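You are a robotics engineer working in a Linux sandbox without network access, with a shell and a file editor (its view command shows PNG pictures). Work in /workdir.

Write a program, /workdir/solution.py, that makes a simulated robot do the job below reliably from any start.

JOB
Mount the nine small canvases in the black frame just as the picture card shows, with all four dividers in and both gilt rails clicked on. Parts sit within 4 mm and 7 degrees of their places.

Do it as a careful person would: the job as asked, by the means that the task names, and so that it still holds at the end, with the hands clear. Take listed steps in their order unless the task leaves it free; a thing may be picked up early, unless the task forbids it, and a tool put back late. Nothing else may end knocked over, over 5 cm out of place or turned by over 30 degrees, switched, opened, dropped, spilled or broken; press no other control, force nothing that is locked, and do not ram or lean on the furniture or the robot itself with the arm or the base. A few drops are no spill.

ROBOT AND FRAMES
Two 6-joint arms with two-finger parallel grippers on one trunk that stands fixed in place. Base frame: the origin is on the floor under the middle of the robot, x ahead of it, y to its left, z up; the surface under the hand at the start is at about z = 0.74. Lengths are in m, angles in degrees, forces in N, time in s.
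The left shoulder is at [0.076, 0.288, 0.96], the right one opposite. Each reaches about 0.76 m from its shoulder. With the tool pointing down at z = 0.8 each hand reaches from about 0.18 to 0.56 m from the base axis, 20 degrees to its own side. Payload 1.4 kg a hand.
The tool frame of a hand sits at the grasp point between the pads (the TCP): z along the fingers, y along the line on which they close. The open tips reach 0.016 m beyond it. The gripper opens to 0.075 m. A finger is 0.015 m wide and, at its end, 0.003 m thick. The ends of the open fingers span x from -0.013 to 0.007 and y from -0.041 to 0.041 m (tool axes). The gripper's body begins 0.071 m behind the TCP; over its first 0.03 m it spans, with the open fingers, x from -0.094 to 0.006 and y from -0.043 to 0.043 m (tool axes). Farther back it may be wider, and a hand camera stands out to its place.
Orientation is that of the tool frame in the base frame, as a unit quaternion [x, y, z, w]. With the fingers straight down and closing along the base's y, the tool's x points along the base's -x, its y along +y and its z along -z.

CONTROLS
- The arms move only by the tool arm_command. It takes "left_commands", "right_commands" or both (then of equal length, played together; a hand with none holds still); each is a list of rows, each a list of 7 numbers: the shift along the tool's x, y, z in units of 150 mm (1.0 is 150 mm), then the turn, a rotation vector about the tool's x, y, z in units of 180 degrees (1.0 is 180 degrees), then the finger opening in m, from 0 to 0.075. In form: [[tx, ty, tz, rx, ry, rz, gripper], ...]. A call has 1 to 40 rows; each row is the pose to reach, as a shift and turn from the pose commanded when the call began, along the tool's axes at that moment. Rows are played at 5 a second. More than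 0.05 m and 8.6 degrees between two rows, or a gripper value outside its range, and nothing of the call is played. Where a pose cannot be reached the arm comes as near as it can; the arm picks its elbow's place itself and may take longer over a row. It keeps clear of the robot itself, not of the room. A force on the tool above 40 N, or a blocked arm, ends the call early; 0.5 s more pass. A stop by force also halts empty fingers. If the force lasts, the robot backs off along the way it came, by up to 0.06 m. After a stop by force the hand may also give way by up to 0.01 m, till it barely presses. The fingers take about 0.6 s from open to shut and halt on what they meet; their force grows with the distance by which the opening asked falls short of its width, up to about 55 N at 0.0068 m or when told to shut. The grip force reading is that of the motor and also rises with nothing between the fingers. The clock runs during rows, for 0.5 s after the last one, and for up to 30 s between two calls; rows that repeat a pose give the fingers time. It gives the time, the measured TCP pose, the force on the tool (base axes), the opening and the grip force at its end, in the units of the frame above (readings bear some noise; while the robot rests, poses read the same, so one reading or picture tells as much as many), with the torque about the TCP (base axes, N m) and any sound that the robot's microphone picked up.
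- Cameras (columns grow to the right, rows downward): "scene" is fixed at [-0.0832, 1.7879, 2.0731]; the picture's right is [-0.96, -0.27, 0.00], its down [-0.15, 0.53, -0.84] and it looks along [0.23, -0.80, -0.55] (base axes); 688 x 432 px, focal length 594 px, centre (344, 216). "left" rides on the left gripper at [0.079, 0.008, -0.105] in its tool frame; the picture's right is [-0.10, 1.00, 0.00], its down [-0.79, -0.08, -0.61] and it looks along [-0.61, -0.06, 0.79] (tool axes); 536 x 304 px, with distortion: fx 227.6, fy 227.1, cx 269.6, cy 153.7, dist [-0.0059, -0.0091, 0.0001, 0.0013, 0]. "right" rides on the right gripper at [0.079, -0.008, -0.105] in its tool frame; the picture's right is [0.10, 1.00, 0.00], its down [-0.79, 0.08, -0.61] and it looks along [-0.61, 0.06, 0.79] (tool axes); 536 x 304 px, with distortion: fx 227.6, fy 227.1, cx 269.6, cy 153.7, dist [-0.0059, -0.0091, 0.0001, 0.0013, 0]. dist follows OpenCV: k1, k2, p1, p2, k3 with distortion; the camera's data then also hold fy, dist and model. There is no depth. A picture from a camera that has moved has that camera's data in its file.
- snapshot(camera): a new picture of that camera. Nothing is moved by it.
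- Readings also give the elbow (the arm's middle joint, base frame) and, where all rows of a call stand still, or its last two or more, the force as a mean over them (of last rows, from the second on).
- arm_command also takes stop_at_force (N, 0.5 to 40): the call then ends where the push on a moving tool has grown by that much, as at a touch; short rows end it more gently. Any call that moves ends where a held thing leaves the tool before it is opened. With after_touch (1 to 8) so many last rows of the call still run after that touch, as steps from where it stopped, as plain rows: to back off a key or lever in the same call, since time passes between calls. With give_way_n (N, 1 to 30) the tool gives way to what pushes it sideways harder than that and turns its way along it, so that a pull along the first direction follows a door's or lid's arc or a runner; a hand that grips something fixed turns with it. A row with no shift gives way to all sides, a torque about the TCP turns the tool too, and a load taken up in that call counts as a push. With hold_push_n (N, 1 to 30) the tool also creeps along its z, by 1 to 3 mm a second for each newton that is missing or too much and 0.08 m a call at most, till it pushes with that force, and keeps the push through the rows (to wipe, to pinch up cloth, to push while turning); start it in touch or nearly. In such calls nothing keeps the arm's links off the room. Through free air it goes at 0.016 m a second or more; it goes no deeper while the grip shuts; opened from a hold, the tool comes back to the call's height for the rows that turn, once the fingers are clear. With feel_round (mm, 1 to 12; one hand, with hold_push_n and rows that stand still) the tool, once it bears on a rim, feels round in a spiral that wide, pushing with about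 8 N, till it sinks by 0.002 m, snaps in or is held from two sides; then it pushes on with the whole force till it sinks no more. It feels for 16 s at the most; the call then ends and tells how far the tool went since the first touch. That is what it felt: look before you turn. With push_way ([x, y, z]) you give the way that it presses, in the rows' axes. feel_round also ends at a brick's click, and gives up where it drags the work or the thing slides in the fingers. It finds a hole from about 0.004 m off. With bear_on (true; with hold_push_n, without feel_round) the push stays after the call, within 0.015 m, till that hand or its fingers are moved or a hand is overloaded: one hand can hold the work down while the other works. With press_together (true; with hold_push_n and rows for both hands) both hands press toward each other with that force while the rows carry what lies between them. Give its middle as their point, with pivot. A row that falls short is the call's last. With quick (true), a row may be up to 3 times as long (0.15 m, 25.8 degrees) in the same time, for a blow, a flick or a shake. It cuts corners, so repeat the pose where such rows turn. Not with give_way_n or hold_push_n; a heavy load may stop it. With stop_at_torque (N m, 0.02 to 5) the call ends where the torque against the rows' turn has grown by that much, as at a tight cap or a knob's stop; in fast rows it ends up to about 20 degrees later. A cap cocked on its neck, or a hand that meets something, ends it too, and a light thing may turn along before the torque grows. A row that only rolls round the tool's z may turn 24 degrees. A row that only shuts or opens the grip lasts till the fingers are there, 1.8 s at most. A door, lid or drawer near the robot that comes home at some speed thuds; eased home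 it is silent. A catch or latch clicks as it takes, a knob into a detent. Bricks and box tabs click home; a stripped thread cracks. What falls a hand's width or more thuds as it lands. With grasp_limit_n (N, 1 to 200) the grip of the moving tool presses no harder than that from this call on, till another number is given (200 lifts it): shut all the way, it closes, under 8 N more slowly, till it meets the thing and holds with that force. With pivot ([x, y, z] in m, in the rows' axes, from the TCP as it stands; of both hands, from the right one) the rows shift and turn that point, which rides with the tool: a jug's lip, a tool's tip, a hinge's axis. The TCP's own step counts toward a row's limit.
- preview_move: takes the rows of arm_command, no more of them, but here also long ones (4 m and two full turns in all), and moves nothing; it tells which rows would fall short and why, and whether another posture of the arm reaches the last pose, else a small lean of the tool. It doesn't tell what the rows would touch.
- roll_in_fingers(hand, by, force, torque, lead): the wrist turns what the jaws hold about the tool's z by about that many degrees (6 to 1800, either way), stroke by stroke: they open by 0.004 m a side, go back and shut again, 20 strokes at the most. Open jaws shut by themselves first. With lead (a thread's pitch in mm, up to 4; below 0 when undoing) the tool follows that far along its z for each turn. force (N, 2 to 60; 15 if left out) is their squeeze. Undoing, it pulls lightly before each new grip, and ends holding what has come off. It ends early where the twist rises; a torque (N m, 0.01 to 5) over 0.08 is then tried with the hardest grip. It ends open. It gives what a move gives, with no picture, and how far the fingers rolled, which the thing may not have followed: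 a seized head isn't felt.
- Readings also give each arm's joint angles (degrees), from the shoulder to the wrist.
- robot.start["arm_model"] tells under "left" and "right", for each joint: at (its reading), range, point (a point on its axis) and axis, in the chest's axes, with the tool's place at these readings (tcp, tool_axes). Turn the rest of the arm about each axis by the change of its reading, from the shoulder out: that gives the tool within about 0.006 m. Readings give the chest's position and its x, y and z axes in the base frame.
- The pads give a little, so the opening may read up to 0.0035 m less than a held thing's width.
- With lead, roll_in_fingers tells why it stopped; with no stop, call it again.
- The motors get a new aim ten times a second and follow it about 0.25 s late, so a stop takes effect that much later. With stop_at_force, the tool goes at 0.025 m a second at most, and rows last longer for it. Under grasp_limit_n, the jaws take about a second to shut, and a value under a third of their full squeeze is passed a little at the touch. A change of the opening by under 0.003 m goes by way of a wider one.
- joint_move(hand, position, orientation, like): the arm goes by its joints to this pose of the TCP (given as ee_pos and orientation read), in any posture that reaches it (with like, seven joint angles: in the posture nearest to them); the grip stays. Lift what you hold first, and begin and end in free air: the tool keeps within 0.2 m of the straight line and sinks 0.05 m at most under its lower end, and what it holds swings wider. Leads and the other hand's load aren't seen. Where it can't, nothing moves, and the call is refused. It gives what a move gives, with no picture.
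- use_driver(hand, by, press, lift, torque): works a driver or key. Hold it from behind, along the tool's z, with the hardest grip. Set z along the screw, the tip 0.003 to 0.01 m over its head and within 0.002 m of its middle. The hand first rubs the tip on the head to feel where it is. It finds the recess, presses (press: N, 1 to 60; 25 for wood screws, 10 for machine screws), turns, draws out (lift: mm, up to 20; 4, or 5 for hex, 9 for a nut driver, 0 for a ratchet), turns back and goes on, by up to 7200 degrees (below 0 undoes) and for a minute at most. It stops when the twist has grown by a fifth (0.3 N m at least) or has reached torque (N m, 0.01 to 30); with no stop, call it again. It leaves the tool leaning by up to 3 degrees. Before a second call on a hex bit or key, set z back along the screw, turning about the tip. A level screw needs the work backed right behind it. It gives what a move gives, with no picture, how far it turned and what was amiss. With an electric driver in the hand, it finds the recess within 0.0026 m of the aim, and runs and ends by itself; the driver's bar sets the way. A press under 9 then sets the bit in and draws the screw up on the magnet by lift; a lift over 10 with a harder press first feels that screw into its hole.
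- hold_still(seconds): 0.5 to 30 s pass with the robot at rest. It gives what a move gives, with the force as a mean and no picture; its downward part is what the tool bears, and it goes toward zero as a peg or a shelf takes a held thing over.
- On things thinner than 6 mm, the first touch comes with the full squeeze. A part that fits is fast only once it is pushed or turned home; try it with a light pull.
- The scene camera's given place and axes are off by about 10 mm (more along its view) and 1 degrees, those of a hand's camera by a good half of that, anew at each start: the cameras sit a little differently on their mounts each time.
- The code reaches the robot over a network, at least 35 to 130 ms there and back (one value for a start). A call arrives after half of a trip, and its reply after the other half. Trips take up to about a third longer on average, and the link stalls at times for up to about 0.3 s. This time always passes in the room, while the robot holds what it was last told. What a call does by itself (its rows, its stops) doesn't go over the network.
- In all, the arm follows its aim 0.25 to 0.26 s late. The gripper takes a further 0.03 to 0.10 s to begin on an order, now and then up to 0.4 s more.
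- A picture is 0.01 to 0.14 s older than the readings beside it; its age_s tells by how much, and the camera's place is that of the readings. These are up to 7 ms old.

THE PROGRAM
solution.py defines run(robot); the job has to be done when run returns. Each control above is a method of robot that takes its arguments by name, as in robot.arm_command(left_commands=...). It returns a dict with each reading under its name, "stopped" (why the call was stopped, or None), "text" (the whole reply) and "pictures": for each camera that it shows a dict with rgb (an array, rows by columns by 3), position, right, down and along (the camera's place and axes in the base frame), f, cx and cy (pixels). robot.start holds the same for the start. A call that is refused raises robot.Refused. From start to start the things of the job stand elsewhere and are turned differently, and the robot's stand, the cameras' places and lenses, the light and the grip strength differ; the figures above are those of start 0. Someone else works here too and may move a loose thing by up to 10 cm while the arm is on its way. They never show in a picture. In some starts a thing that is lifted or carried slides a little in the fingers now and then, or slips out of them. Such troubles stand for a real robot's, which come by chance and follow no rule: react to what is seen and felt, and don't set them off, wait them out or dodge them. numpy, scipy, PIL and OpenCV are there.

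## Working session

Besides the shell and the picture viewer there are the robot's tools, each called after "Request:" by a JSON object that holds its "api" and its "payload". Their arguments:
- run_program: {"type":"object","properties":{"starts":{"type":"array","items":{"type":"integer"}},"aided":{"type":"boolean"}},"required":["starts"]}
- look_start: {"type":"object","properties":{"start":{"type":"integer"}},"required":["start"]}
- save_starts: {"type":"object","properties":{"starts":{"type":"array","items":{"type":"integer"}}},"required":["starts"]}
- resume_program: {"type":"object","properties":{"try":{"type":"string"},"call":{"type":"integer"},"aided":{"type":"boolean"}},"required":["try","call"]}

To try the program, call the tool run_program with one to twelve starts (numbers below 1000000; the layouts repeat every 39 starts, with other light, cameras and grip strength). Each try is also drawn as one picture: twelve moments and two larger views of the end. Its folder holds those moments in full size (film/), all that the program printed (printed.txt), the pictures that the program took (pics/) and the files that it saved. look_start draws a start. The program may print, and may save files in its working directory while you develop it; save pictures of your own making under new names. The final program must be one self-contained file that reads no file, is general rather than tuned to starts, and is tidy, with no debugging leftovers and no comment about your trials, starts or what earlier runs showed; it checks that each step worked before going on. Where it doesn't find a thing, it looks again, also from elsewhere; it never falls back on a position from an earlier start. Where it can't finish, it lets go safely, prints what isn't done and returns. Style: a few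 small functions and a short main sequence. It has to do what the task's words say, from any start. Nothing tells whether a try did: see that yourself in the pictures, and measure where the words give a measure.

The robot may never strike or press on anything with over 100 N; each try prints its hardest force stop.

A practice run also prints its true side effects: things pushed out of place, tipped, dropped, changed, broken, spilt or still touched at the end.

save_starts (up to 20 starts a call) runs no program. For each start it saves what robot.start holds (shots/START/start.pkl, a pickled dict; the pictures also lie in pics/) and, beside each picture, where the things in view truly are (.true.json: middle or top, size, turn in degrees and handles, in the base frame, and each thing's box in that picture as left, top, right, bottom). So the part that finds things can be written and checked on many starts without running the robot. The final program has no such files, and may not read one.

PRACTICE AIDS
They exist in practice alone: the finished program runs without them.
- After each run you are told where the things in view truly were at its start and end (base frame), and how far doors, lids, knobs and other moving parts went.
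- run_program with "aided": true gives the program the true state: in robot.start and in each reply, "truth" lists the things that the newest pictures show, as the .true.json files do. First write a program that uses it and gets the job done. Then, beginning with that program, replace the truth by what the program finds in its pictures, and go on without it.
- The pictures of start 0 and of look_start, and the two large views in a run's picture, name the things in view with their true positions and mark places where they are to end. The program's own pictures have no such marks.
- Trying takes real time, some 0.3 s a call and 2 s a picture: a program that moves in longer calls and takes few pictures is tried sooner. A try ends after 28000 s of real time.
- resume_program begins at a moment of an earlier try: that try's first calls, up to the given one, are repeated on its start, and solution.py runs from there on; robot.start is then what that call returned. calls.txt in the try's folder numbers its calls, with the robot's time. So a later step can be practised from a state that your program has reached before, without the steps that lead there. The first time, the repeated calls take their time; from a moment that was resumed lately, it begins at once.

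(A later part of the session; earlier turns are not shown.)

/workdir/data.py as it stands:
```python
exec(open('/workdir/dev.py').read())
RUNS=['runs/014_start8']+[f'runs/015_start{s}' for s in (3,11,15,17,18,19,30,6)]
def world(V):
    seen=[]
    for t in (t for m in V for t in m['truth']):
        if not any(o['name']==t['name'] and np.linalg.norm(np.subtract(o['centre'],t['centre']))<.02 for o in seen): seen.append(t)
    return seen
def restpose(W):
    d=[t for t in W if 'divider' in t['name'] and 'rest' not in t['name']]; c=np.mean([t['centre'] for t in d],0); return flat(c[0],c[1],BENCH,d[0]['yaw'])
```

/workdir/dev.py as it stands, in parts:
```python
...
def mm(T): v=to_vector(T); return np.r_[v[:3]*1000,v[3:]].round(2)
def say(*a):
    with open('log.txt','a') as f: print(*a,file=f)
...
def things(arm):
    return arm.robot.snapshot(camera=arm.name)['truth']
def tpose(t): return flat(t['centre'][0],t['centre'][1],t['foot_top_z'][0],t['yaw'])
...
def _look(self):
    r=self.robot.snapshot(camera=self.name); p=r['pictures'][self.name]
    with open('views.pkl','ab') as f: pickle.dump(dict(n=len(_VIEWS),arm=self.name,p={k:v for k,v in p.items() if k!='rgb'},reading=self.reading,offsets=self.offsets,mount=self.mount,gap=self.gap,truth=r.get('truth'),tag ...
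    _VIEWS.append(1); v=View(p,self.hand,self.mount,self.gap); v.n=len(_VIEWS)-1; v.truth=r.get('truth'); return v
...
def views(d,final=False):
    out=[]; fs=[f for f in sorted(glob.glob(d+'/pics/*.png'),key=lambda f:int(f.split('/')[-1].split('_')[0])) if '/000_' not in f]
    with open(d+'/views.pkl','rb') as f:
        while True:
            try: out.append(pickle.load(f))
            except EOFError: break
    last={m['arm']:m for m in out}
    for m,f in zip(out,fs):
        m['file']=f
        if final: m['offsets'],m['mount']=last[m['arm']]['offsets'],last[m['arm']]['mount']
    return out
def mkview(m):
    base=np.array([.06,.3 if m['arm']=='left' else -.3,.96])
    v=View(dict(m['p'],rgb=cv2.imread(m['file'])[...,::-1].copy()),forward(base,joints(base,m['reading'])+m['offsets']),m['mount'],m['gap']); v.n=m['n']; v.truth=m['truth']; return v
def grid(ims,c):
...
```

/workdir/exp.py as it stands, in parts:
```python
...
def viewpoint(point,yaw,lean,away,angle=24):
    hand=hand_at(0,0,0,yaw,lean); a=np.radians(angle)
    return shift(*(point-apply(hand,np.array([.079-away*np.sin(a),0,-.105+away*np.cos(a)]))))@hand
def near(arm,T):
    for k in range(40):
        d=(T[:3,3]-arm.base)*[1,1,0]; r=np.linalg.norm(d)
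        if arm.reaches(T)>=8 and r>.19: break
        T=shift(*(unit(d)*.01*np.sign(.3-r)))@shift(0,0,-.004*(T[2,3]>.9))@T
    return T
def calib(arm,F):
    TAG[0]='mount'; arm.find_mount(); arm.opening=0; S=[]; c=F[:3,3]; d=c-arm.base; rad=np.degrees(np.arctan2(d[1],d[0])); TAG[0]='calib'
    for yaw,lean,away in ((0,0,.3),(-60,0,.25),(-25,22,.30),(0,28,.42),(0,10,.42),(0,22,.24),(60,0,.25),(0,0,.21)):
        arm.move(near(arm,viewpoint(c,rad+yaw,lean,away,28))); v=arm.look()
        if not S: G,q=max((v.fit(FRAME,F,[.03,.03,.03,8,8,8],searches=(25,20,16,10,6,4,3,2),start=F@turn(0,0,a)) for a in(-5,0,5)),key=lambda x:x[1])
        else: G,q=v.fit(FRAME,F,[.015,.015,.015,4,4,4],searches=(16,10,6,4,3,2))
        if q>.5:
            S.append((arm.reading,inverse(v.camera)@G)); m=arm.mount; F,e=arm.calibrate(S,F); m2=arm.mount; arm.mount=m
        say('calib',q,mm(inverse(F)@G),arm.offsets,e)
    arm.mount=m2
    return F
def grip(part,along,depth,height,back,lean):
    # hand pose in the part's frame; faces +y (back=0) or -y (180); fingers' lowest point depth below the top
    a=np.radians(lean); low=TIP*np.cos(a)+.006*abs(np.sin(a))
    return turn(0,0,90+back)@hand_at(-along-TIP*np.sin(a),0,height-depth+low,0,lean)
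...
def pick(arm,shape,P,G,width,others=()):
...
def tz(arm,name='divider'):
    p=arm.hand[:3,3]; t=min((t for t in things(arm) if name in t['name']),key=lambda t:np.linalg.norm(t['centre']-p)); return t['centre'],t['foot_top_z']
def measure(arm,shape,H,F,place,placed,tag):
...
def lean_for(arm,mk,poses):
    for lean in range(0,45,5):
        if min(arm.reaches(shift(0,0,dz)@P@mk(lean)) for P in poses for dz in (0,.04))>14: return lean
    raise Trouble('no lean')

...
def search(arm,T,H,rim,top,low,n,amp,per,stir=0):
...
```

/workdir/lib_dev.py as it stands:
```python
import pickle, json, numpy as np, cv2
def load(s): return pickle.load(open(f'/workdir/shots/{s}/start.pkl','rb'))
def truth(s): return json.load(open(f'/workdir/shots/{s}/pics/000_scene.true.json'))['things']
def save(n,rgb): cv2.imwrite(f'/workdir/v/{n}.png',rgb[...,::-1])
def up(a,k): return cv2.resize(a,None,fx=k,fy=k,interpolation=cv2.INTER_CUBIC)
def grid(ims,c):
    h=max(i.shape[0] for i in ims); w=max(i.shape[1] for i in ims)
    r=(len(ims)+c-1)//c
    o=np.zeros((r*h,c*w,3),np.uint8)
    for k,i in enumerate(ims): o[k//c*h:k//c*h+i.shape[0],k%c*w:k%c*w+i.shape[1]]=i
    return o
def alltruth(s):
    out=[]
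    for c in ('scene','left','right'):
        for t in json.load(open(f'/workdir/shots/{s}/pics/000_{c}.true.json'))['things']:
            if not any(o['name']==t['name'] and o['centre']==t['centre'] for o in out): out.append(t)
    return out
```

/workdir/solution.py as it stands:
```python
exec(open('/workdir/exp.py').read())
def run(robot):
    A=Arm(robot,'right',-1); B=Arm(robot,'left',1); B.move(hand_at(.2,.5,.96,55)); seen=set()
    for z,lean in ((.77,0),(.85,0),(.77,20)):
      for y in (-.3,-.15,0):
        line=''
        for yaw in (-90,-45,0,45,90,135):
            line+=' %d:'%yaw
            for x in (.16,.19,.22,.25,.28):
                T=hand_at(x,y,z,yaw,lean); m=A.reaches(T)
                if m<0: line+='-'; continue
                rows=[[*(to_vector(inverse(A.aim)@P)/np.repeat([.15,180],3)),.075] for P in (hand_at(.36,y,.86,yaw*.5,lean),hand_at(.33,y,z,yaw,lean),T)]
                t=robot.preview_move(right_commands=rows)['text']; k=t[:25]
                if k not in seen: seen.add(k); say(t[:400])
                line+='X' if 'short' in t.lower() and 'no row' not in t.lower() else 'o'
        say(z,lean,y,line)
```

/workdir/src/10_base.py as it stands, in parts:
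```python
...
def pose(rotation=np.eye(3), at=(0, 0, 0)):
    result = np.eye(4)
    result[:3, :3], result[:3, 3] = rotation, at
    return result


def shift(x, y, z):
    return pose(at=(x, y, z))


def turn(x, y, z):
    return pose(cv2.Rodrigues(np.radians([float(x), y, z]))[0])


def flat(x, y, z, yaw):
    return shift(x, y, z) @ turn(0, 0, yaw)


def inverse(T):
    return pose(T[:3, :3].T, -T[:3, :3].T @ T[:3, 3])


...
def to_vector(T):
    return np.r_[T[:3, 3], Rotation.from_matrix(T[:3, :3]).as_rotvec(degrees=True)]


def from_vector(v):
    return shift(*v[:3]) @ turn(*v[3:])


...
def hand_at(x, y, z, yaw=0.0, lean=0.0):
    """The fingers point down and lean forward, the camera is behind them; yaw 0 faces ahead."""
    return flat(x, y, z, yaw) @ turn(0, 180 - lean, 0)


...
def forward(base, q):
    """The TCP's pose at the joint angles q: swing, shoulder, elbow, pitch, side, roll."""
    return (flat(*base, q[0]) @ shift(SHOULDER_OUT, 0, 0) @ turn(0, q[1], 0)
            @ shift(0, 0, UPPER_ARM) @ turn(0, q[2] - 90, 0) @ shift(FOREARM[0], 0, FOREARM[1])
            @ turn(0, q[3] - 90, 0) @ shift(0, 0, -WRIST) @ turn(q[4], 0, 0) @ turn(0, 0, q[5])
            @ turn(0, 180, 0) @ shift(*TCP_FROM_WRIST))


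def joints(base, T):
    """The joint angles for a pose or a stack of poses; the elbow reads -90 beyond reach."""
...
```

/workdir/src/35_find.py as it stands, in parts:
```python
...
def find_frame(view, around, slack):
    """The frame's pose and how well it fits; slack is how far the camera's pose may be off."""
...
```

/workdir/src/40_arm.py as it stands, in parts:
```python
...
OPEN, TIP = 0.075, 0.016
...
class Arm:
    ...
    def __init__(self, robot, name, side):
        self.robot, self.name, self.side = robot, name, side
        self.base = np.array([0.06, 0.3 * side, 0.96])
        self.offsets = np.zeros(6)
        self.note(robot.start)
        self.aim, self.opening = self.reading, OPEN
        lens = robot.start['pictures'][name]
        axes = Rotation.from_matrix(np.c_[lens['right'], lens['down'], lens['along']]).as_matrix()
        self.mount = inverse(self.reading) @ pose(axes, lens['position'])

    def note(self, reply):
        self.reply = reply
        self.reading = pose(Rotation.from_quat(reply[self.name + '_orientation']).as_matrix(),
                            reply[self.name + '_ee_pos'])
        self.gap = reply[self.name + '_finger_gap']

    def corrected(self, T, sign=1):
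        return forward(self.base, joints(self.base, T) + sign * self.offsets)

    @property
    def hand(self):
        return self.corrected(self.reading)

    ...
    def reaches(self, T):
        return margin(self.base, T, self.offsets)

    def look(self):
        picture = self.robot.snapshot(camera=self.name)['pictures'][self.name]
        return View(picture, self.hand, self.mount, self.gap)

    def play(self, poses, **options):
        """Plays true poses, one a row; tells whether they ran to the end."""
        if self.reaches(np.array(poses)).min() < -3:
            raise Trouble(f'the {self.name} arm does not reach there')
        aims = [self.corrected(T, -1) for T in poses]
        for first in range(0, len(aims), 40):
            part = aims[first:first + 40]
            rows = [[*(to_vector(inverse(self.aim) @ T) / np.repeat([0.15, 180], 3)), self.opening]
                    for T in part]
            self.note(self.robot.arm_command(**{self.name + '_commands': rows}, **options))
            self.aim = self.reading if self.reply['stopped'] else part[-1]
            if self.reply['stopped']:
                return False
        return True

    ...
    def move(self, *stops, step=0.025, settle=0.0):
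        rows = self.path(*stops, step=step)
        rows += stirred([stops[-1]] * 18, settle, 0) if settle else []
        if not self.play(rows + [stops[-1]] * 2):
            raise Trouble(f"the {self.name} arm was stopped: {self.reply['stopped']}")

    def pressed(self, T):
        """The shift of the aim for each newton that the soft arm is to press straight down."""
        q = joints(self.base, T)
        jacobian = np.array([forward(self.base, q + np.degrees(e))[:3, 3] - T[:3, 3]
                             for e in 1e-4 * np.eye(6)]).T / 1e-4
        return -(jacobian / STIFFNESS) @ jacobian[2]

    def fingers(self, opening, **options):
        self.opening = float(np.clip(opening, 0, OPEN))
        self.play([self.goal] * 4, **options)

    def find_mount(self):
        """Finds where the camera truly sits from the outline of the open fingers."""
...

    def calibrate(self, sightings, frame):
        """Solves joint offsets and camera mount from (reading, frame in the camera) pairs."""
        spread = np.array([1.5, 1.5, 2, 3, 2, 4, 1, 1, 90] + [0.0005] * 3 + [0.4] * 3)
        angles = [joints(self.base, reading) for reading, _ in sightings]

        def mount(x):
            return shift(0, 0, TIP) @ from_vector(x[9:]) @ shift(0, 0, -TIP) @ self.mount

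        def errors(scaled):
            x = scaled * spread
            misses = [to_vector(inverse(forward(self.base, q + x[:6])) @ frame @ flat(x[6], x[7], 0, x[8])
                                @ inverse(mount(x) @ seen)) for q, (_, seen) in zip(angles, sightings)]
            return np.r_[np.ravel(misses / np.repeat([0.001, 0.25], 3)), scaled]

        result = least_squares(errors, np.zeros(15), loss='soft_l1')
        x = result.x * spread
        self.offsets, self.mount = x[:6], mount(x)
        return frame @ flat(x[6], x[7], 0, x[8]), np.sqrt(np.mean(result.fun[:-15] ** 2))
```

View /workdir/v/layouts.png

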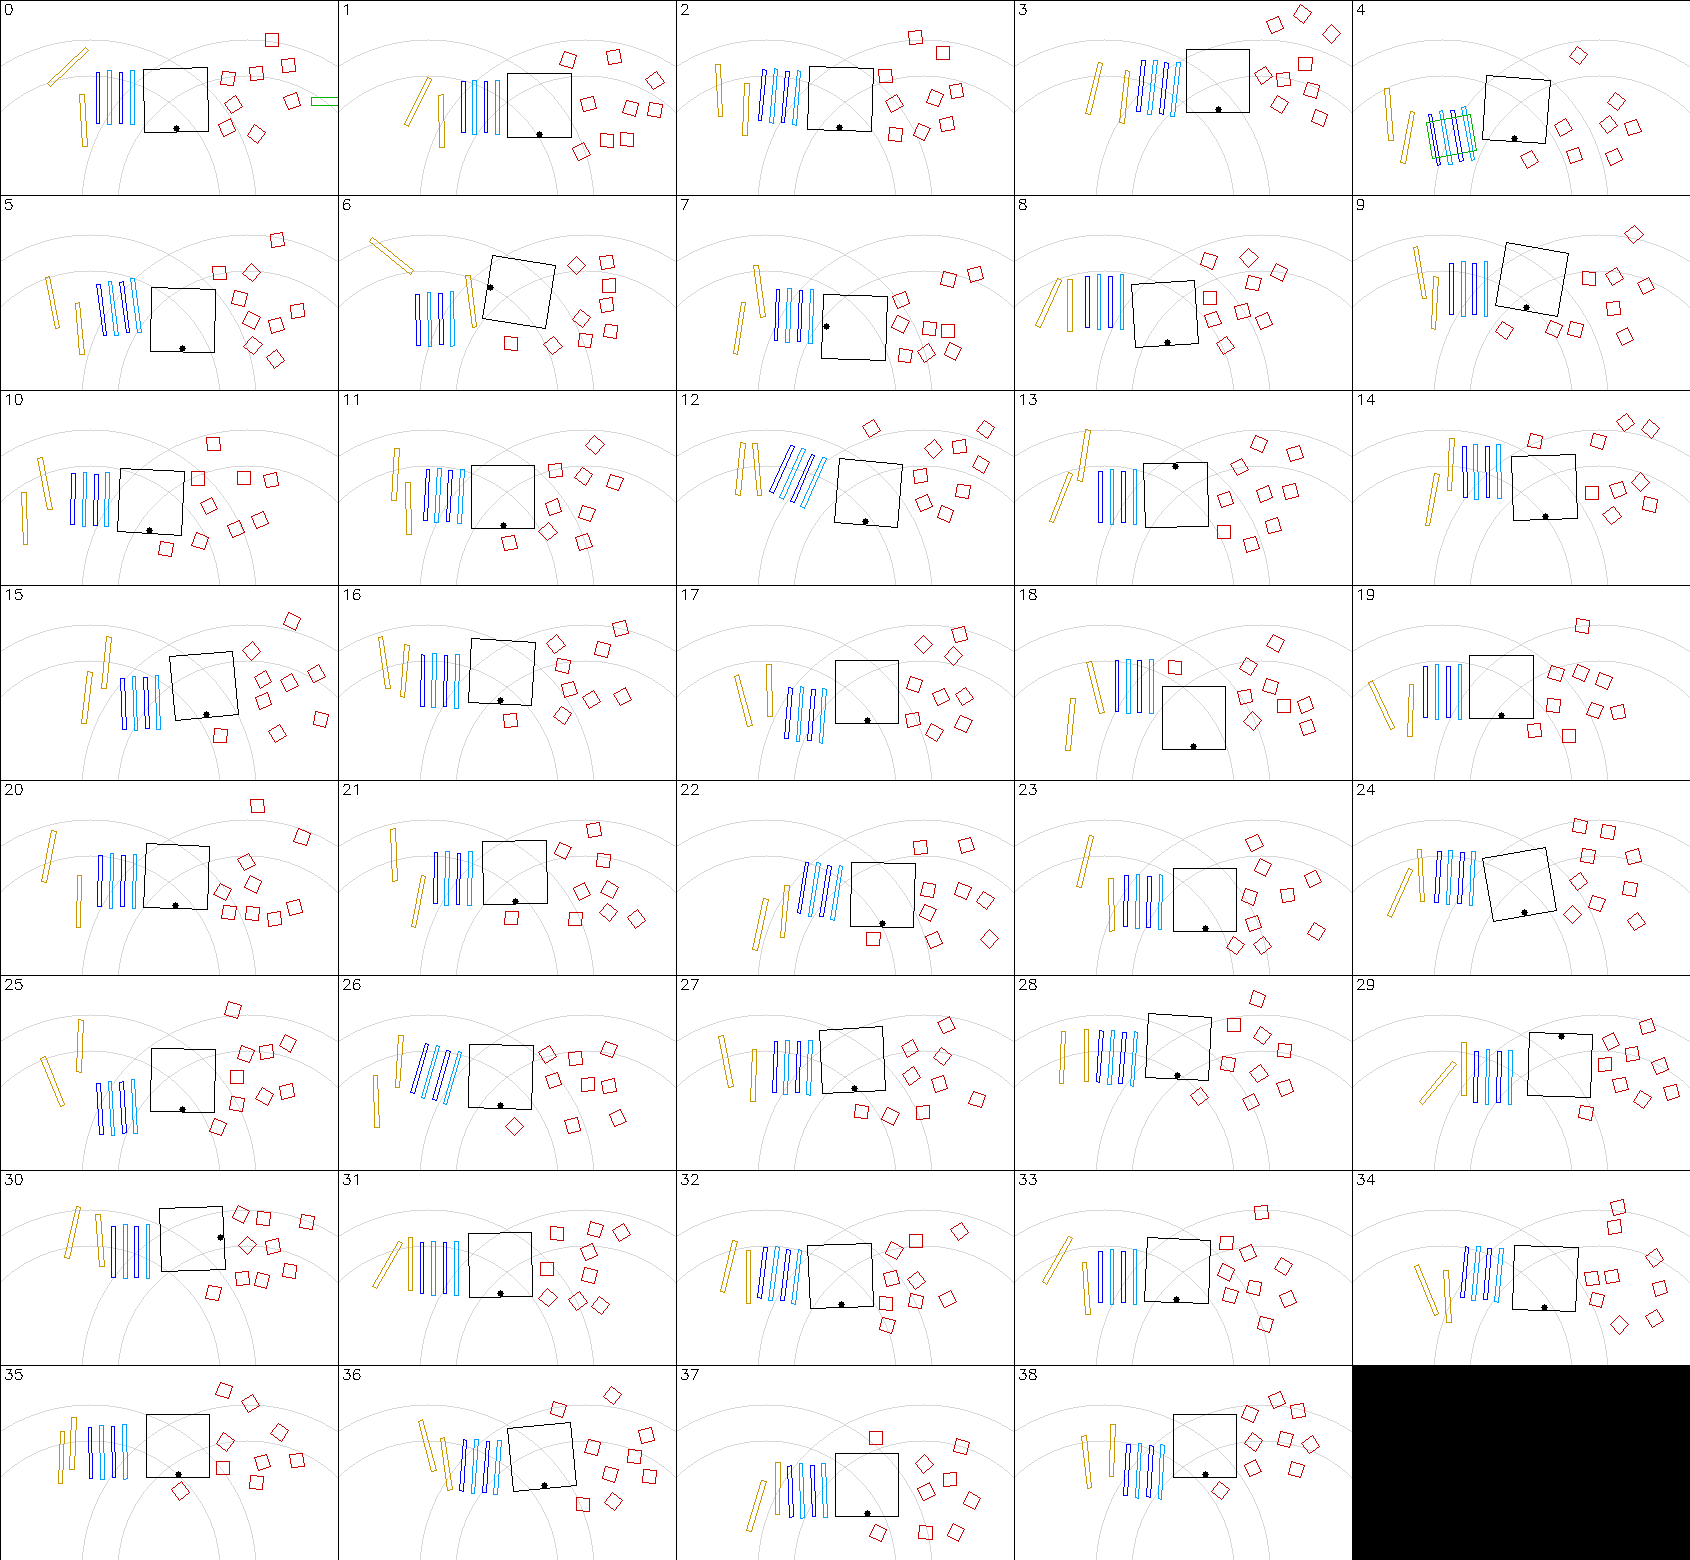

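```bash
cd /workdir && cat t19.py; echo ------; cat t20.py; echo -----; cat runs/015_start3/solution.py; cat runs/015_start3/log.txt | head -30
```

```text
exec(open('/workdir/data.py').read())
A=pickle.load(open('true.pkl','rb'))
def lever(base,q):
    # gravity lever arms for shoulder, elbow, pitch, side
    T=forward(base,q); com=apply(T,np.array([-.02,0,-.12])); J=[]
    for k in range(1,5):
        e=np.zeros(6); e[k]=.01; J.append(-(apply(forward(base,q+e),np.array([-.02,0,-.12]))[2]-com[2])/np.radians(.01))
    return np.array(J)
for d in RUNS:
  for a in('left','right'):
    R=[r for r in A if r[0]==d and r[1]==a]; base=np.array([.06,.3 if a=='left' else -.3,.96]); out=[]; L=[lever(base,r[5]) for r in R]
    for model in range(4):
        sp=np.array([1.5,1.5,2,3,2,4, .03,.03,1e-6 if model in(0,2) else .03, .3]+[.0005]*3+[.4]*3+[1e-6 if model<2 else 5]*4)
        def err(s):
            x=s*sp; o=[]
            for r,l in zip(R,L):
                F=r[6]; true=F@turn(0,0,x[9])@inverse(F)@r[4]
                P=shift(*x[6:9])@forward(base,r[5]+x[:6]+np.r_[0,x[16:]*l,0])@shift(0,0,TIP)@from_vector(x[10:16])@shift(0,0,-TIP)
                C=inverse(F)@true@inverse(P)@F; o.append(to_vector(C))
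            return np.r_[np.ravel(o/np.repeat([.001,.25],3)),s]
        res=least_squares(err,np.zeros(20),loss='soft_l1'); x=res.x*sp; out.append('%.2f'%np.sqrt(np.mean(res.fun[:-20]**2)))
        if model==1: o1=(x[:6].round(1),(x[6:9]*1000).round(1))
    print(d[-2:],a[0],len(R),*out,*o1,x[16:].round(1),(x[6:9]*1000).round(1))
------
exec(open('/workdir/data.py').read())
from lib_dev import load
A=pickle.load(open('true.pkl','rb'))
def sag(q):
    s=np.sin(np.radians(q[1])); e=np.sin(np.radians(q[1]+q[2]-14)); w=np.sin(np.radians(q[1]+q[2]+q[3]))
    return s,e,w
X=[]
for d in RUNS:
  st=load(int(d.split('start')[1]))
  for a in('left','right'):
    R=[r for r in A if r[0]==d and r[1]==a]; base=np.array([.06,.3 if a=='left' else -.3,.96]); T0=pose(Rotation.from_quat(st[a+'_orientation']).as_matrix(),st[a+'_ee_pos']); X.append((d,a,R,base,T0))
def fit1(R,base,T0,g,verbose=False):
    sp=np.array([.6,1,1,3,2,4, .03,.03,.03, .3]+[.0005]*3+[.4]*3)
    def model(x,q):
        s,e,w=sag(q); r=forward(base,q); ext=np.array([0,g[0]*s+g[1]*e+g[2]*w,g[3]*e+g[4]*w,g[5]*w,g[6]*np.sin(np.radians(q[4])),0])
        return shift(*x[6:9])@forward(base,q+x[:6]+ext)@shift(0,0,TIP)@from_vector(x[10:16])@shift(0,0,-TIP)
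    def err(s):
        x=s*sp; o=[]
        for r in R:
            F=r[6]; true=F@turn(0,0,x[9])@inverse(F)@r[4]; o.append(to_vector(inverse(F)@true@inverse(model(x,r[5]))@F))
        return np.r_[np.ravel(o/np.repeat([.001,.25],3)),s]
    res=least_squares(err,np.zeros(16),loss='soft_l1'); x=res.x*sp
    return res,(model(x,joints(base,T0))-T0)[:3,3]*1000
for g in (np.zeros(7),[.4,.4,.3,.4,.3,.9,0],[.4,.4,.3,.4,.3,.9,-.3],[.8,0,0,0,0,.9,0],[.8,0,0,0,0,1.5,0],[1.5,0,0,0,0,.9,0]):
    o=[fit1(R,b,T0,g) for d,a,R,b,T0 in X]; D=np.array([k[1] for k in o]); print(g,'cost %.1f'%np.mean([k[0].cost for k in o]),D.mean(0),D.std(0))
print(np.array([x[4][:3,3] for x in X[:6]]))
-----
exec(open('/workdir/exp.py').read())
def around(A,r,swing,z,yaw,lean):
    return hand_at(*(A.base[:2]+r*np.array([np.cos(np.radians(swing)),A.side*np.sin(np.radians(swing))])),z,yaw*A.side,lean)
def run(robot):
    L,R=Arm(robot,'left',1),Arm(robot,'right',-1); tr=list(robot.start['truth']); t0=time.time()
    for A,B in ((L,R),(R,L)):
        s=A.side; B.move(around(B,.24,55,.96,55,0))
        TAG[0]='first'; A.move(around(A,.33,-45,.96,-15,0)); tr=A.look().truth+tr
        F=calib(A,tpose([t for t in tr if 'frame' in t['name']][0])); TAG[0]='survey'
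        for r,sw,yaw,lean in ((.28,-50,-20,-8),(.42,-30,-15,6),(.42,-4,0,6),(.42,22,10,6),(.22,40,10,-8),(.2,-10,0,-8)):
            A.move(near(A,around(A,r,sw,.94,yaw,lean))); tr=A.look().truth+tr
        TAG[0]='card'
        for y in (.12,-.04):
            A.move(near(A,hand_at(F[0,3]-.02,F[1,3]+y*s,.92,-10*s,30))); A.look()
        TAG[0]='close'; seen=[]
        for t in tr:
            if not any(o['name']==t['name'] and np.linalg.norm(np.subtract(o['centre'],t['centre']))<.02 for o in seen): seen.append(t)
        for t in sorted(seen,key=lambda t:t['centre'][1]):
            c=np.array(t['centre'],float); d=c-A.base
            if s==1 and (t['name'] in('short divider','long divider','gilt rail')):
                A.opening=.05; A.move(near(A,viewpoint(c,(t['yaw']+180)%180-90,0,.24,27))); A.look()
            if s==-1 and 'canvas' in t['name']:
                A.move(near(A,viewpoint(c,np.degrees(np.arctan2(d[1],d[0])),np.clip((np.hypot(*d[:2])-.45)*120,0,28),.2,20))); A.look()
        A.move(near(A,shift(0,0,.05)@A.goal))
    say('real',time.time()-t0,'sim',A.reply['time_s'])
calib 0.887905797281352 [  6.23 -14.68  -5.46  -2.45  -1.24   0.06] [ 0.   -0.13 -0.26 -0.7   2.42 -0.1 ] 0.040307973536690196
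calib 0.827901843975681 [-5.55  3.96  2.06  0.19  0.15  2.25] [ 0.    0.26 -0.7  -0.51  2.33 -2.1 ] 0.49856361012817085
calib 0.8935272297417852 [ 3.15  0.23  2.05  1.46  0.26 -4.63] [-0.    0.02 -0.18 -0.54  2.4   2.88] 0.9035781266858781
calib 0.8902261519984134 [ 0.92  1.33 -2.88  0.15 -0.34 -0.01] [-0.    0.28 -0.76 -0.23  2.23  2.89] 1.1922062834436036
calib 0.893552537093967 [-0.02 -0.87 -2.09 -0.19 -0.08 -0.03] [ 0.    0.28 -0.86 -0.18  2.22  2.85] 1.0850846648259849
calib 0.7857403756162932 [ 0.   -0.59  2.19 -0.41 -0.06  0.02] [-0.    0.56 -1.19 -0.08  2.29  2.95] 1.0936150142796528
calib 0.8940011710137613 [-2.68 -1.99 -0.38 -0.28  0.67  0.31] [-0.    0.58 -1.12 -0.48  2.43  2.93] 1.1481859116510233
calib 0.9185589519248778 [ 1.75 -1.68  0.67 -0.11 -0.6  -0.42] [-0.    0.48 -0.94 -0.51  2.46  3.02] 1.1546055798574244
calib 0.9057360635556079 [  5.53 -17.44  -3.53  -2.5   -0.75  -0.02] [ 0.    0.02 -0.32 -2.26 -0.18  0.03] 0.022512957366679274
calib 0.9252147365209323 [-5.23 -0.14 -0.27 -0.36  0.88  2.33] [ 0.    0.01 -0.24 -1.88 -0.63 -2.27] 0.2900052309569291
calib 0.9725393218501982 [-0.25  0.8  -0.77 -0.05  1.06 -2.73] [-0.   -0.22  0.13 -1.97 -0.61  0.66] 0.60152131147949
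calib 0.9368523736385272 [ 4.21 -0.58 -3.43 -0.25 -0.11 -0.82] [-0.    0.13 -0.47 -1.7  -0.51  1.15] 0.6936388506934097
calib 0.853090466020534 [ 3.35 -0.7  -1.61 -0.34 -0.47 -0.25] [-0.    0.15 -0.5  -1.65 -0.45  1.22] 0.6432922866923185
calib 0.9341160395761398 [ 0.25  0.47 -1.11 -0.36 -0.31 -0.17] [-0.    0.11 -0.43 -1.71 -0.45  1.25] 0.6099685459603121
calib 0.9087892530757894 [-0.19 -0.49  0.02  0.34 -0.71 -0.07] [-0.    0.17 -0.49 -1.57 -0.38  1.46] 0.6750748903762895
calib 0.902214033053877 [ 1.28 -0.72 -0.32 -0.51 -0.13  0.06] [ 0.    0.11 -0.37 -1.64 -0.42  1.27] 0.6993096934588647
real 114.37887620925903 sim 144.0
```

```bash
cd /workdir && time python t20.py
```

```text
[0. 0. 0. 0. 0. 0. 0.] cost 44.9 [-0.42  0.02 -0.35] [2.53 4.2  2.24]
[0.4, 0.4, 0.3, 0.4, 0.3, 0.9, 0] cost 42.1 [-0.3  -0.01  0.34] [2.39 4.13 2.34]
[0.4, 0.4, 0.3, 0.4, 0.3, 0.9, -0.3] cost 42.0 [-0.36 -0.03  0.35] [2.41 4.11 2.33]
[0.8, 0, 0, 0, 0, 0.9, 0] cost 40.2 [-0.8   0.31 -0.32] [2.47 3.97 2.21]
[0.8, 0, 0, 0, 0, 1.5, 0] cost 41.5 [-0.67  0.24 -0.07] [2.4  3.88 2.27]
[1.5, 0, 0, 0, 0, 0.9, 0] cost 52.3 [-1.35  0.66 -0.54] [2.6  4.68 2.23]
[[ 0.35  0.18  0.96]
 [ 0.28 -0.44  0.98]
 [ 0.3   0.4   0.95]
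 [ 0.26 -0.6   0.96]
 [ 0.32  0.1   0.96]
 [ 0.31 -0.14  0.96]]
real	1m38.571s
user	1m38.417s
sys	0m0.048s
```

```bash
cd /workdir && python - <<'EOF'
s=open('src/40_arm.py').read()
s=s.replace("""        self.base = np.array([0.06, 0.3 * side, 0.96])
        self.offsets = np.zeros(6)
        self.note(robot.start)
        self.aim, self.opening = self.reading, OPEN
""","""        self.base = self.read_base = np.array([0.06, 0.3 * side, 0.96])
        self.offsets = np.zeros(6)
        self.note(robot.start)
        self.first = self.aim = self.reading
        self.opening = OPEN
""")
s=s.replace("""    def corrected(self, T, sign=1):
        return forward(self.base, joints(self.base, T) + sign * self.offsets)
""","""    def corrected(self, T):
        return forward(self.base, joints(self.read_base, T) + self.offsets)

    def as_read(self, T):
        return forward(self.read_base, joints(self.base, T) - self.offsets)
""")
s=s.replace("aims = [self.corrected(T, -1) for T in poses]","aims = [self.as_read(T) for T in poses]")
i=s.index("    def calibrate(")
s=s[:i]+'''    def calibrate(self, sightings, frame, mount):
        """Solves joint offsets, base and camera mount from (reading, frame in the camera) pairs;
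        gives the frame's pose. The hand's first reading anchors the base."""
        spread = np.array([0.6, 1, 1, 3, 2, 4, 1, 1, 90] + [0.0005] * 3 + [0.4] * 3 + [0.003] * 3)
        angles = [joints(self.read_base, reading) for reading, _ in sightings]
        first = joints(self.read_base, self.first)

        def errors(scaled):
            x = scaled * spread
            self.offsets = x[:6]
            self.base = self.first[:3, 3] - forward(np.zeros(3), first + x[:6])[:3, 3] + x[15:]
            self.mount = shift(0, 0, TIP) @ from_vector(x[9:15]) @ shift(0, 0, -TIP) @ mount
            misses = [to_vector(inverse(forward(self.base, q + x[:6])) @ frame @ flat(x[6], x[7], 0, x[8])
                                @ inverse(self.mount @ seen)) for q, (_, seen) in zip(angles, sightings)]
            return np.r_[np.ravel(misses / np.repeat([0.001, 0.25], 3)), scaled]

        best = least_squares(errors, np.zeros(len(spread)), loss='soft_l1').x
        misfit, x = np.sqrt(np.mean(errors(best)[:-len(spread)] ** 2)), best * spread
        return frame @ flat(x[6], x[7], 0, x[8]), misfit
'''
open('src/40_arm.py','w').write(s)
d=open('dev.py').read()
d=d.replace("reading=self.reading,offsets","base=self.base,reading=self.reading,offsets").replace("forward(base,joints(base,m['reading'])","forward(m.get('base',base),joints(base,m['reading'])")
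d=d.replace("if final: m['offsets'],m['mount']=last[m['arm']]['offsets'],last[m['arm']]['mount']","if final: m.update({k:v for k,v in last[m['arm']].items() if k in('offsets','mount','base')})")
open('dev.py','w').write(d)
e=open('exp.py').read()
a=e.index('def calib'); b=e.index('def grip')
e=e[:a]+'''def calib(arm,F):
    TAG[0]='mount'; arm.find_mount(); m=arm.mount; arm.opening=0; S=[]; c=F[:3,3]; d=c-arm.base; rad=np.degrees(np.arctan2(d[1],d[0])); TAG[0]='calib'
    for yaw,lean,away in ((0,0,.3),(-60,0,.25),(-25,22,.30),(0,28,.42),(0,10,.42),(0,22,.24),(60,0,.25),(0,0,.21)):
        arm.move(near(arm,viewpoint(c,rad+yaw,lean,away,28))); v=arm.look()
        if not S: G,q=find_frame(v,c,1)
        else: G,q=v.fit(FRAME,F,[.015,.015,.015,4,4,4],searches=(16,10,6,4,3,2))
        if q>.5:
            S.append((arm.reading,inverse(v.camera)@G)); F,e=arm.calibrate(S,F,m)
    say('calib',len(S),arm.offsets,(arm.base-arm.read_base)*1000,'%.2f'%e)
    return F
def around(A,r,swing,z,yaw,lean):
    return hand_at(*(A.base[:2]+r*np.array([np.cos(np.radians(swing)),A.side*np.sin(np.radians(swing))])),z,yaw*A.side,lean)
START=int(os.getcwd().split('start')[-1]) if 'start' in os.getcwd() else -1
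'''+e[b:]
open('exp.py','w').write(e)
EOF
cat runs/016_start23/solution.py; tail -5 runs/016_start23/log.txt | cut -c1-400; cat runs/013_start23/solution.py
```

```text
exec(open('/workdir/exp.py').read())
def run(robot):
    A=Arm(robot,'right',-1); B=Arm(robot,'left',1); B.move(hand_at(.2,.5,.96,55)); seen=set()
    for z,lean in ((.77,0),(.85,0),(.77,20)):
      for y in (-.3,-.15,0):
        line=''
        for yaw in (-90,-45,0,45,90,135):
            line+=' %d:'%yaw
            for x in (.16,.19,.22,.25,.28):
                T=hand_at(x,y,z,yaw,lean); m=A.reaches(T)
                if m<0: line+='-'; continue
                rows=[[*(to_vector(inverse(A.aim)@P)/np.repeat([.15,180],3)),.075] for P in (hand_at(.36,y,.86,yaw*.5,lean),hand_at(.33,y,z,yaw,lean),T)]
                t=robot.preview_move(right_commands=rows)['text']; k=t[:25]
                if k not in seen: seen.add(k); say(t[:400])
                line+='X' if 'short' in t.lower() and 'no row' not in t.lower() else 'o'
        say(z,lean,y,line)
0.85 0 -0.15  -90:----- -45:XXooo 0:Xoooo 45:XXooo 90:XXooo 135:XXooo
0.85 0 0  -90:----- -45:XXooo 0:Xoooo 45:XXooo 90:XXooo 135:XXooo
0.77 20 -0.3  -90:-XXoo -45:--XXo 0:--XXX 45:--XXo 90:-XXoo 135:-----
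0.77 20 -0.15  -90:----- -45:XXXXo 0:XXXXX 45:XXXXo 90:XXXoo 135:XXXXo
0.77 20 0  -90:----- -45:--XXo 0:XXXXX 45:XXXXo 90:XXXoo 135:XXXXo
exec(open('/workdir/exp.py').read())
def run(robot):
    L,R=Arm(robot,'left',1),Arm(robot,'right',-1); tr=robot.start['truth']; rs=np.random.RandomState(0)
    F=tpose([t for t in tr if 'frame' in t['name']][0])
    R.move(hand_at(.25,-.5,.95,-45))
    F=calib(L,F); placed=[]
    nm,shape,i,place,rim='short divider',SHORT,0,flat(-.033,0,.006,0),.01
    P=tpose(sorted([t for t in things(L) if t['name']==nm] or [t for t in tr if t['name']==nm],key=lambda t:t['centre'][1])[i])
    if P[0,1]<0: P=P@turn(0,0,180)
    mk=lambda l:grip(shape,.056,.007,shape.height,0,l); l=lean_for(L,mk,[P,F@place]); G=mk(l); say('==',nm,'lean',l)
    H0=pick(L,shape,P,G,.014); H=H0
    tgt=lambda dz:F@shift(0,0,dz)@place@inverse(H)
    L.move(tgt(.04)); F,H,E=measure(L,shape,H0,F,place,placed,'high')
    for t in range(6):
      e=rs.randn(3)*[.0007,.0007,.25]
      for v in ('V1','V2','V3','feel'):
        L.move(tgt(rim+.01),tgt(rim+.004),step=.006,settle=.007); F,H,E=measure(L,shape,H0,F,place,placed,'hover')
        T=F@place@flat(e[0],e[1],0,e[2]); 
        if v=='V1': z=search(L,T,H,rim,.002,-.005,40,(3.5,2.5,.6),(5,7,3))
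        if v=='V2': z=search(L,T,H,rim,.002,-.005,40,(5.5,3.5,1.),(5,7,3))
        if v=='V3': z=search(L,T,H,rim,.002,-.005,40,(2.5,1,.7),(10,16,4),.005)
        if v=='feel':
            L.move(shift(0,0,rim+.001)@T@inverse(H),settle=.005); L.play([L.goal]*2,hold_push_n=3,feel_round=4); L.aim=L.reading; z=(L.hand@H)[2,3]-T[2,3]; snd(L)
        z2=search(L,T,H,0,0,-.006,16,(4,2,2),(5,7,4))
        say('RES',v,e*[1000,1000,1],'z %.1f %.1f'%(z*1000,z2*1000),tz(L)[1])
        F,_,E=measure(L,shape,H0,F,place,placed,'down')
```

```bash
cd /workdir && cat > lab.py <<'EOF'
exec(open('/workdir/exp.py').read())
def grip2(shape,back,depth,side,lean):
    a=np.radians(lean); low=max(.0159*np.cos(a)+.0055*np.sin(a),.0124*np.cos(a)-.0073*np.sin(a))
    return turn(0,0,side)@hand_at(-back-.01*np.sin(a),0,shape.height-depth+low,0,lean)
def meas(arm,shape,H,F,placed):
    v=arm.look(); pl=[(s,F@T) for s,T in placed]
    G,q=v.fit(FRAME,F,[.004,.004,.003,1,1,1],[(shape,v.hand@H)]+pl)
    Q,q2=v.fit(shape,v.hand@H,[.001,.002,.0003,.3,.3,1],[(FRAME,G)]+[(s,G@T) for s,T in placed],searches=(5,3,2,2))
    return G,inverse(v.hand)@Q,Q,v
def held_truth(v,Q):
    t=min((t for t in v.truth if 'divider' in t['name'] and 'rest' not in t['name'] or 'rail' in t['name'] or 'canvas' in t['name']),key=lambda t:np.linalg.norm(t['centre']-Q[:3,3])); return np.round((np.array(t['foot_top_z'])-BENCH)*1000).astype(int)
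def tilted(T,zb,dx,dy,dz,roll,yaw):
    e=shift(.007,0,zb); return T@shift(dx/1000,dy/1000,dz/1000)@e@turn(0,0,yaw)@turn(0,roll,0)@inverse(e)
def keyed(keys):
    out=[]
    for a,b in zip(keys,keys[1:]): out+=list(np.linspace(a[1:],b[1:],int(b[0])+1)[1:])
    return np.array(out)
def tilt_rows(arm,T,H,zb,rim,keys):
    give=arm.pressed(T@inverse(H)); rows=[]
    for k,(dx,dz,roll,N,stir,ay,aw) in enumerate(keyed(keys)):
        ph=2*np.pi*k/3
        rows.append(shift(*(give*N+stir/1000*np.array([np.cos(ph),np.sin(ph),0])))@tilted(T,zb,dx,ay*np.sin(2*np.pi*k/7),dz,roll,aw*np.sin(2*np.pi*k/4+.7))@inverse(H))
    return rows
def trunk(robot):
    A=Arm(robot,'right',-1); B=Arm(robot,'left',1); B.move(hand_at(.24,.52,.96,55)); rs=np.random.RandomState(START); out=[]
    for k in range(1500):
        y=rs.uniform(-.55,.08); z=rs.choice([.765,.8,.85,.93]); lean=rs.choice([-25,-15,0,0,0,10,20,35]); yaw=rs.uniform(-130,150)
        xs=np.arange(.42,.1,-.009); Ts=[hand_at(x,y,z,yaw,lean) for x in xs]; ok=A.reaches(np.array(Ts))>2
        if ok.sum()<6: continue
        i=ok.argmax(); j=i+np.r_[ok[i:],False].argmin(); Ts=Ts[i:j]
        if len(Ts)<6 or xs[j-1]>.3: continue
        via=[around(A,.36,-10,.9,0,0)]
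        rows=[[*(to_vector(inverse(A.aim)@P)/np.repeat([.15,180],3)),.066] for P in via+Ts]
        try: t=robot.preview_move(right_commands=rows)['text']
        except robot.Refused as e: say('refused',e); continue
        out.append((y,z,lean,yaw,xs[i:j],t))
        if len(out)>=450: break
    pickle.dump(out,open('trunk.pkl','wb'))
EOF
cat > solution.py <<'EOF'
exec(open('/workdir/lab.py').read())
def run(robot):
    if START==0: return trunk(robot)
    L,R=Arm(robot,'left',1),Arm(robot,'right',-1); tr=robot.start['truth']; rs=np.random.RandomState(START)
    F=tpose([t for t in tr if 'frame' in t['name']][0])
    R.move(around(R,.24,55,.96,55,0))
    F=calib(L,F); placed=[]
    L.move(around(L,.36,-10,.94,0,0)); tr=things(L)
    for nm,shape,i,place,rim,zb in (('short divider',SHORT,0,flat(-.033,0,.006,0),10,0),('short divider',SHORT,1,flat(.033,0,.006,0),10,0),('long divider',LONG,0,flat(0,.033,.006,-90),5,.005),('long divider',LONG,1,flat(0,-.033,.006,-90),5,.005)):
        P=tpose(sorted([t for t in tr if t['name']==nm],key=lambda t:t['centre'][1])[i])
        if P[0,1]<0: P=P@turn(0,0,180)
        mk=lambda l:grip2(shape,.06,.0065,90,l); l=lean_for(L,mk,[P,F@place]); G=mk(l); say('==',nm,'lean',l)
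        H0=pick(L,shape,P,G,.014); H=H0
        L.move(shift(0,0,.03)@L.goal,shift(0,0,.05)@F@place@inverse(H)); F,H,Q,v=meas(L,shape,H0,F,placed)
        for t in range(6):
            e=rs.uniform(-1,1,3)*[.0012,.0007,.4]*(t<5)
            for m in (('T1','T2','V3') if t<5 else ('T1','T1','T1')):
                roll={'T1':10,'T2':6,'V3':0}[m]; off=-2.5*(m!='V3')
                hover=lambda dz:tilted(F@place,zb,off,0,rim+dz,roll,0)@inverse(H)
                L.move(shift(0,0,.016)@L.goal,hover(8),hover(4),step=.006,settle=.007); F,H,Q,v=meas(L,shape,H0,F,placed); E=mm(inverse(hover(4)@H)@Q)
                T=F@place@flat(e[0],e[1],0,e[2])
                if m=='V3':
                    search(L,T,H,rim/1000,.002,-.005,40,(2.5,1,.7),(10,16,4),.005); search(L,T,H,0,0,-.006,16,(4,2,2),(5,7,4))
                else:
                    L.play(tilt_rows(L,T,H,zb,rim,[(0,off,rim+4,roll,0,4,0,0),(6,off,rim-3,roll,0,4,0,0),(10,9,rim-5,roll,1.5,4,2,1),(8,6,0,0,2,4,2,1),(8,0,0,0,2.5,5,2,1.5),(3,0,0,0,1.5,0,0,0)]))
                F2,H2,Q,v=meas(L,shape,H0,F,placed); D=mm(inverse(F2@place)@Q); z=held_truth(v,Q)
                say('RES',nm[0],m,'ok' if z[1]<=17 else 'NO',z,'e',(e*[1000,1000,1]).round(1),'hov',E[[0,1,2,5]].round(1),'end',D.round(1),'fr',mm(inverse(F)@F2)[[0,1,5]].round(1),'piv',mm(inverse(H0)@H2)[[1,3]].round(1))
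                F=F2
                if t==5 and z[1]<=17: break
        L.fingers(.03); L.move(shift(0,0,.07)@L.goal); placed.append((shape,place))
    L.move(around(L,.24,55,.96,55,0))
EOF
```

```text
(no output)
```

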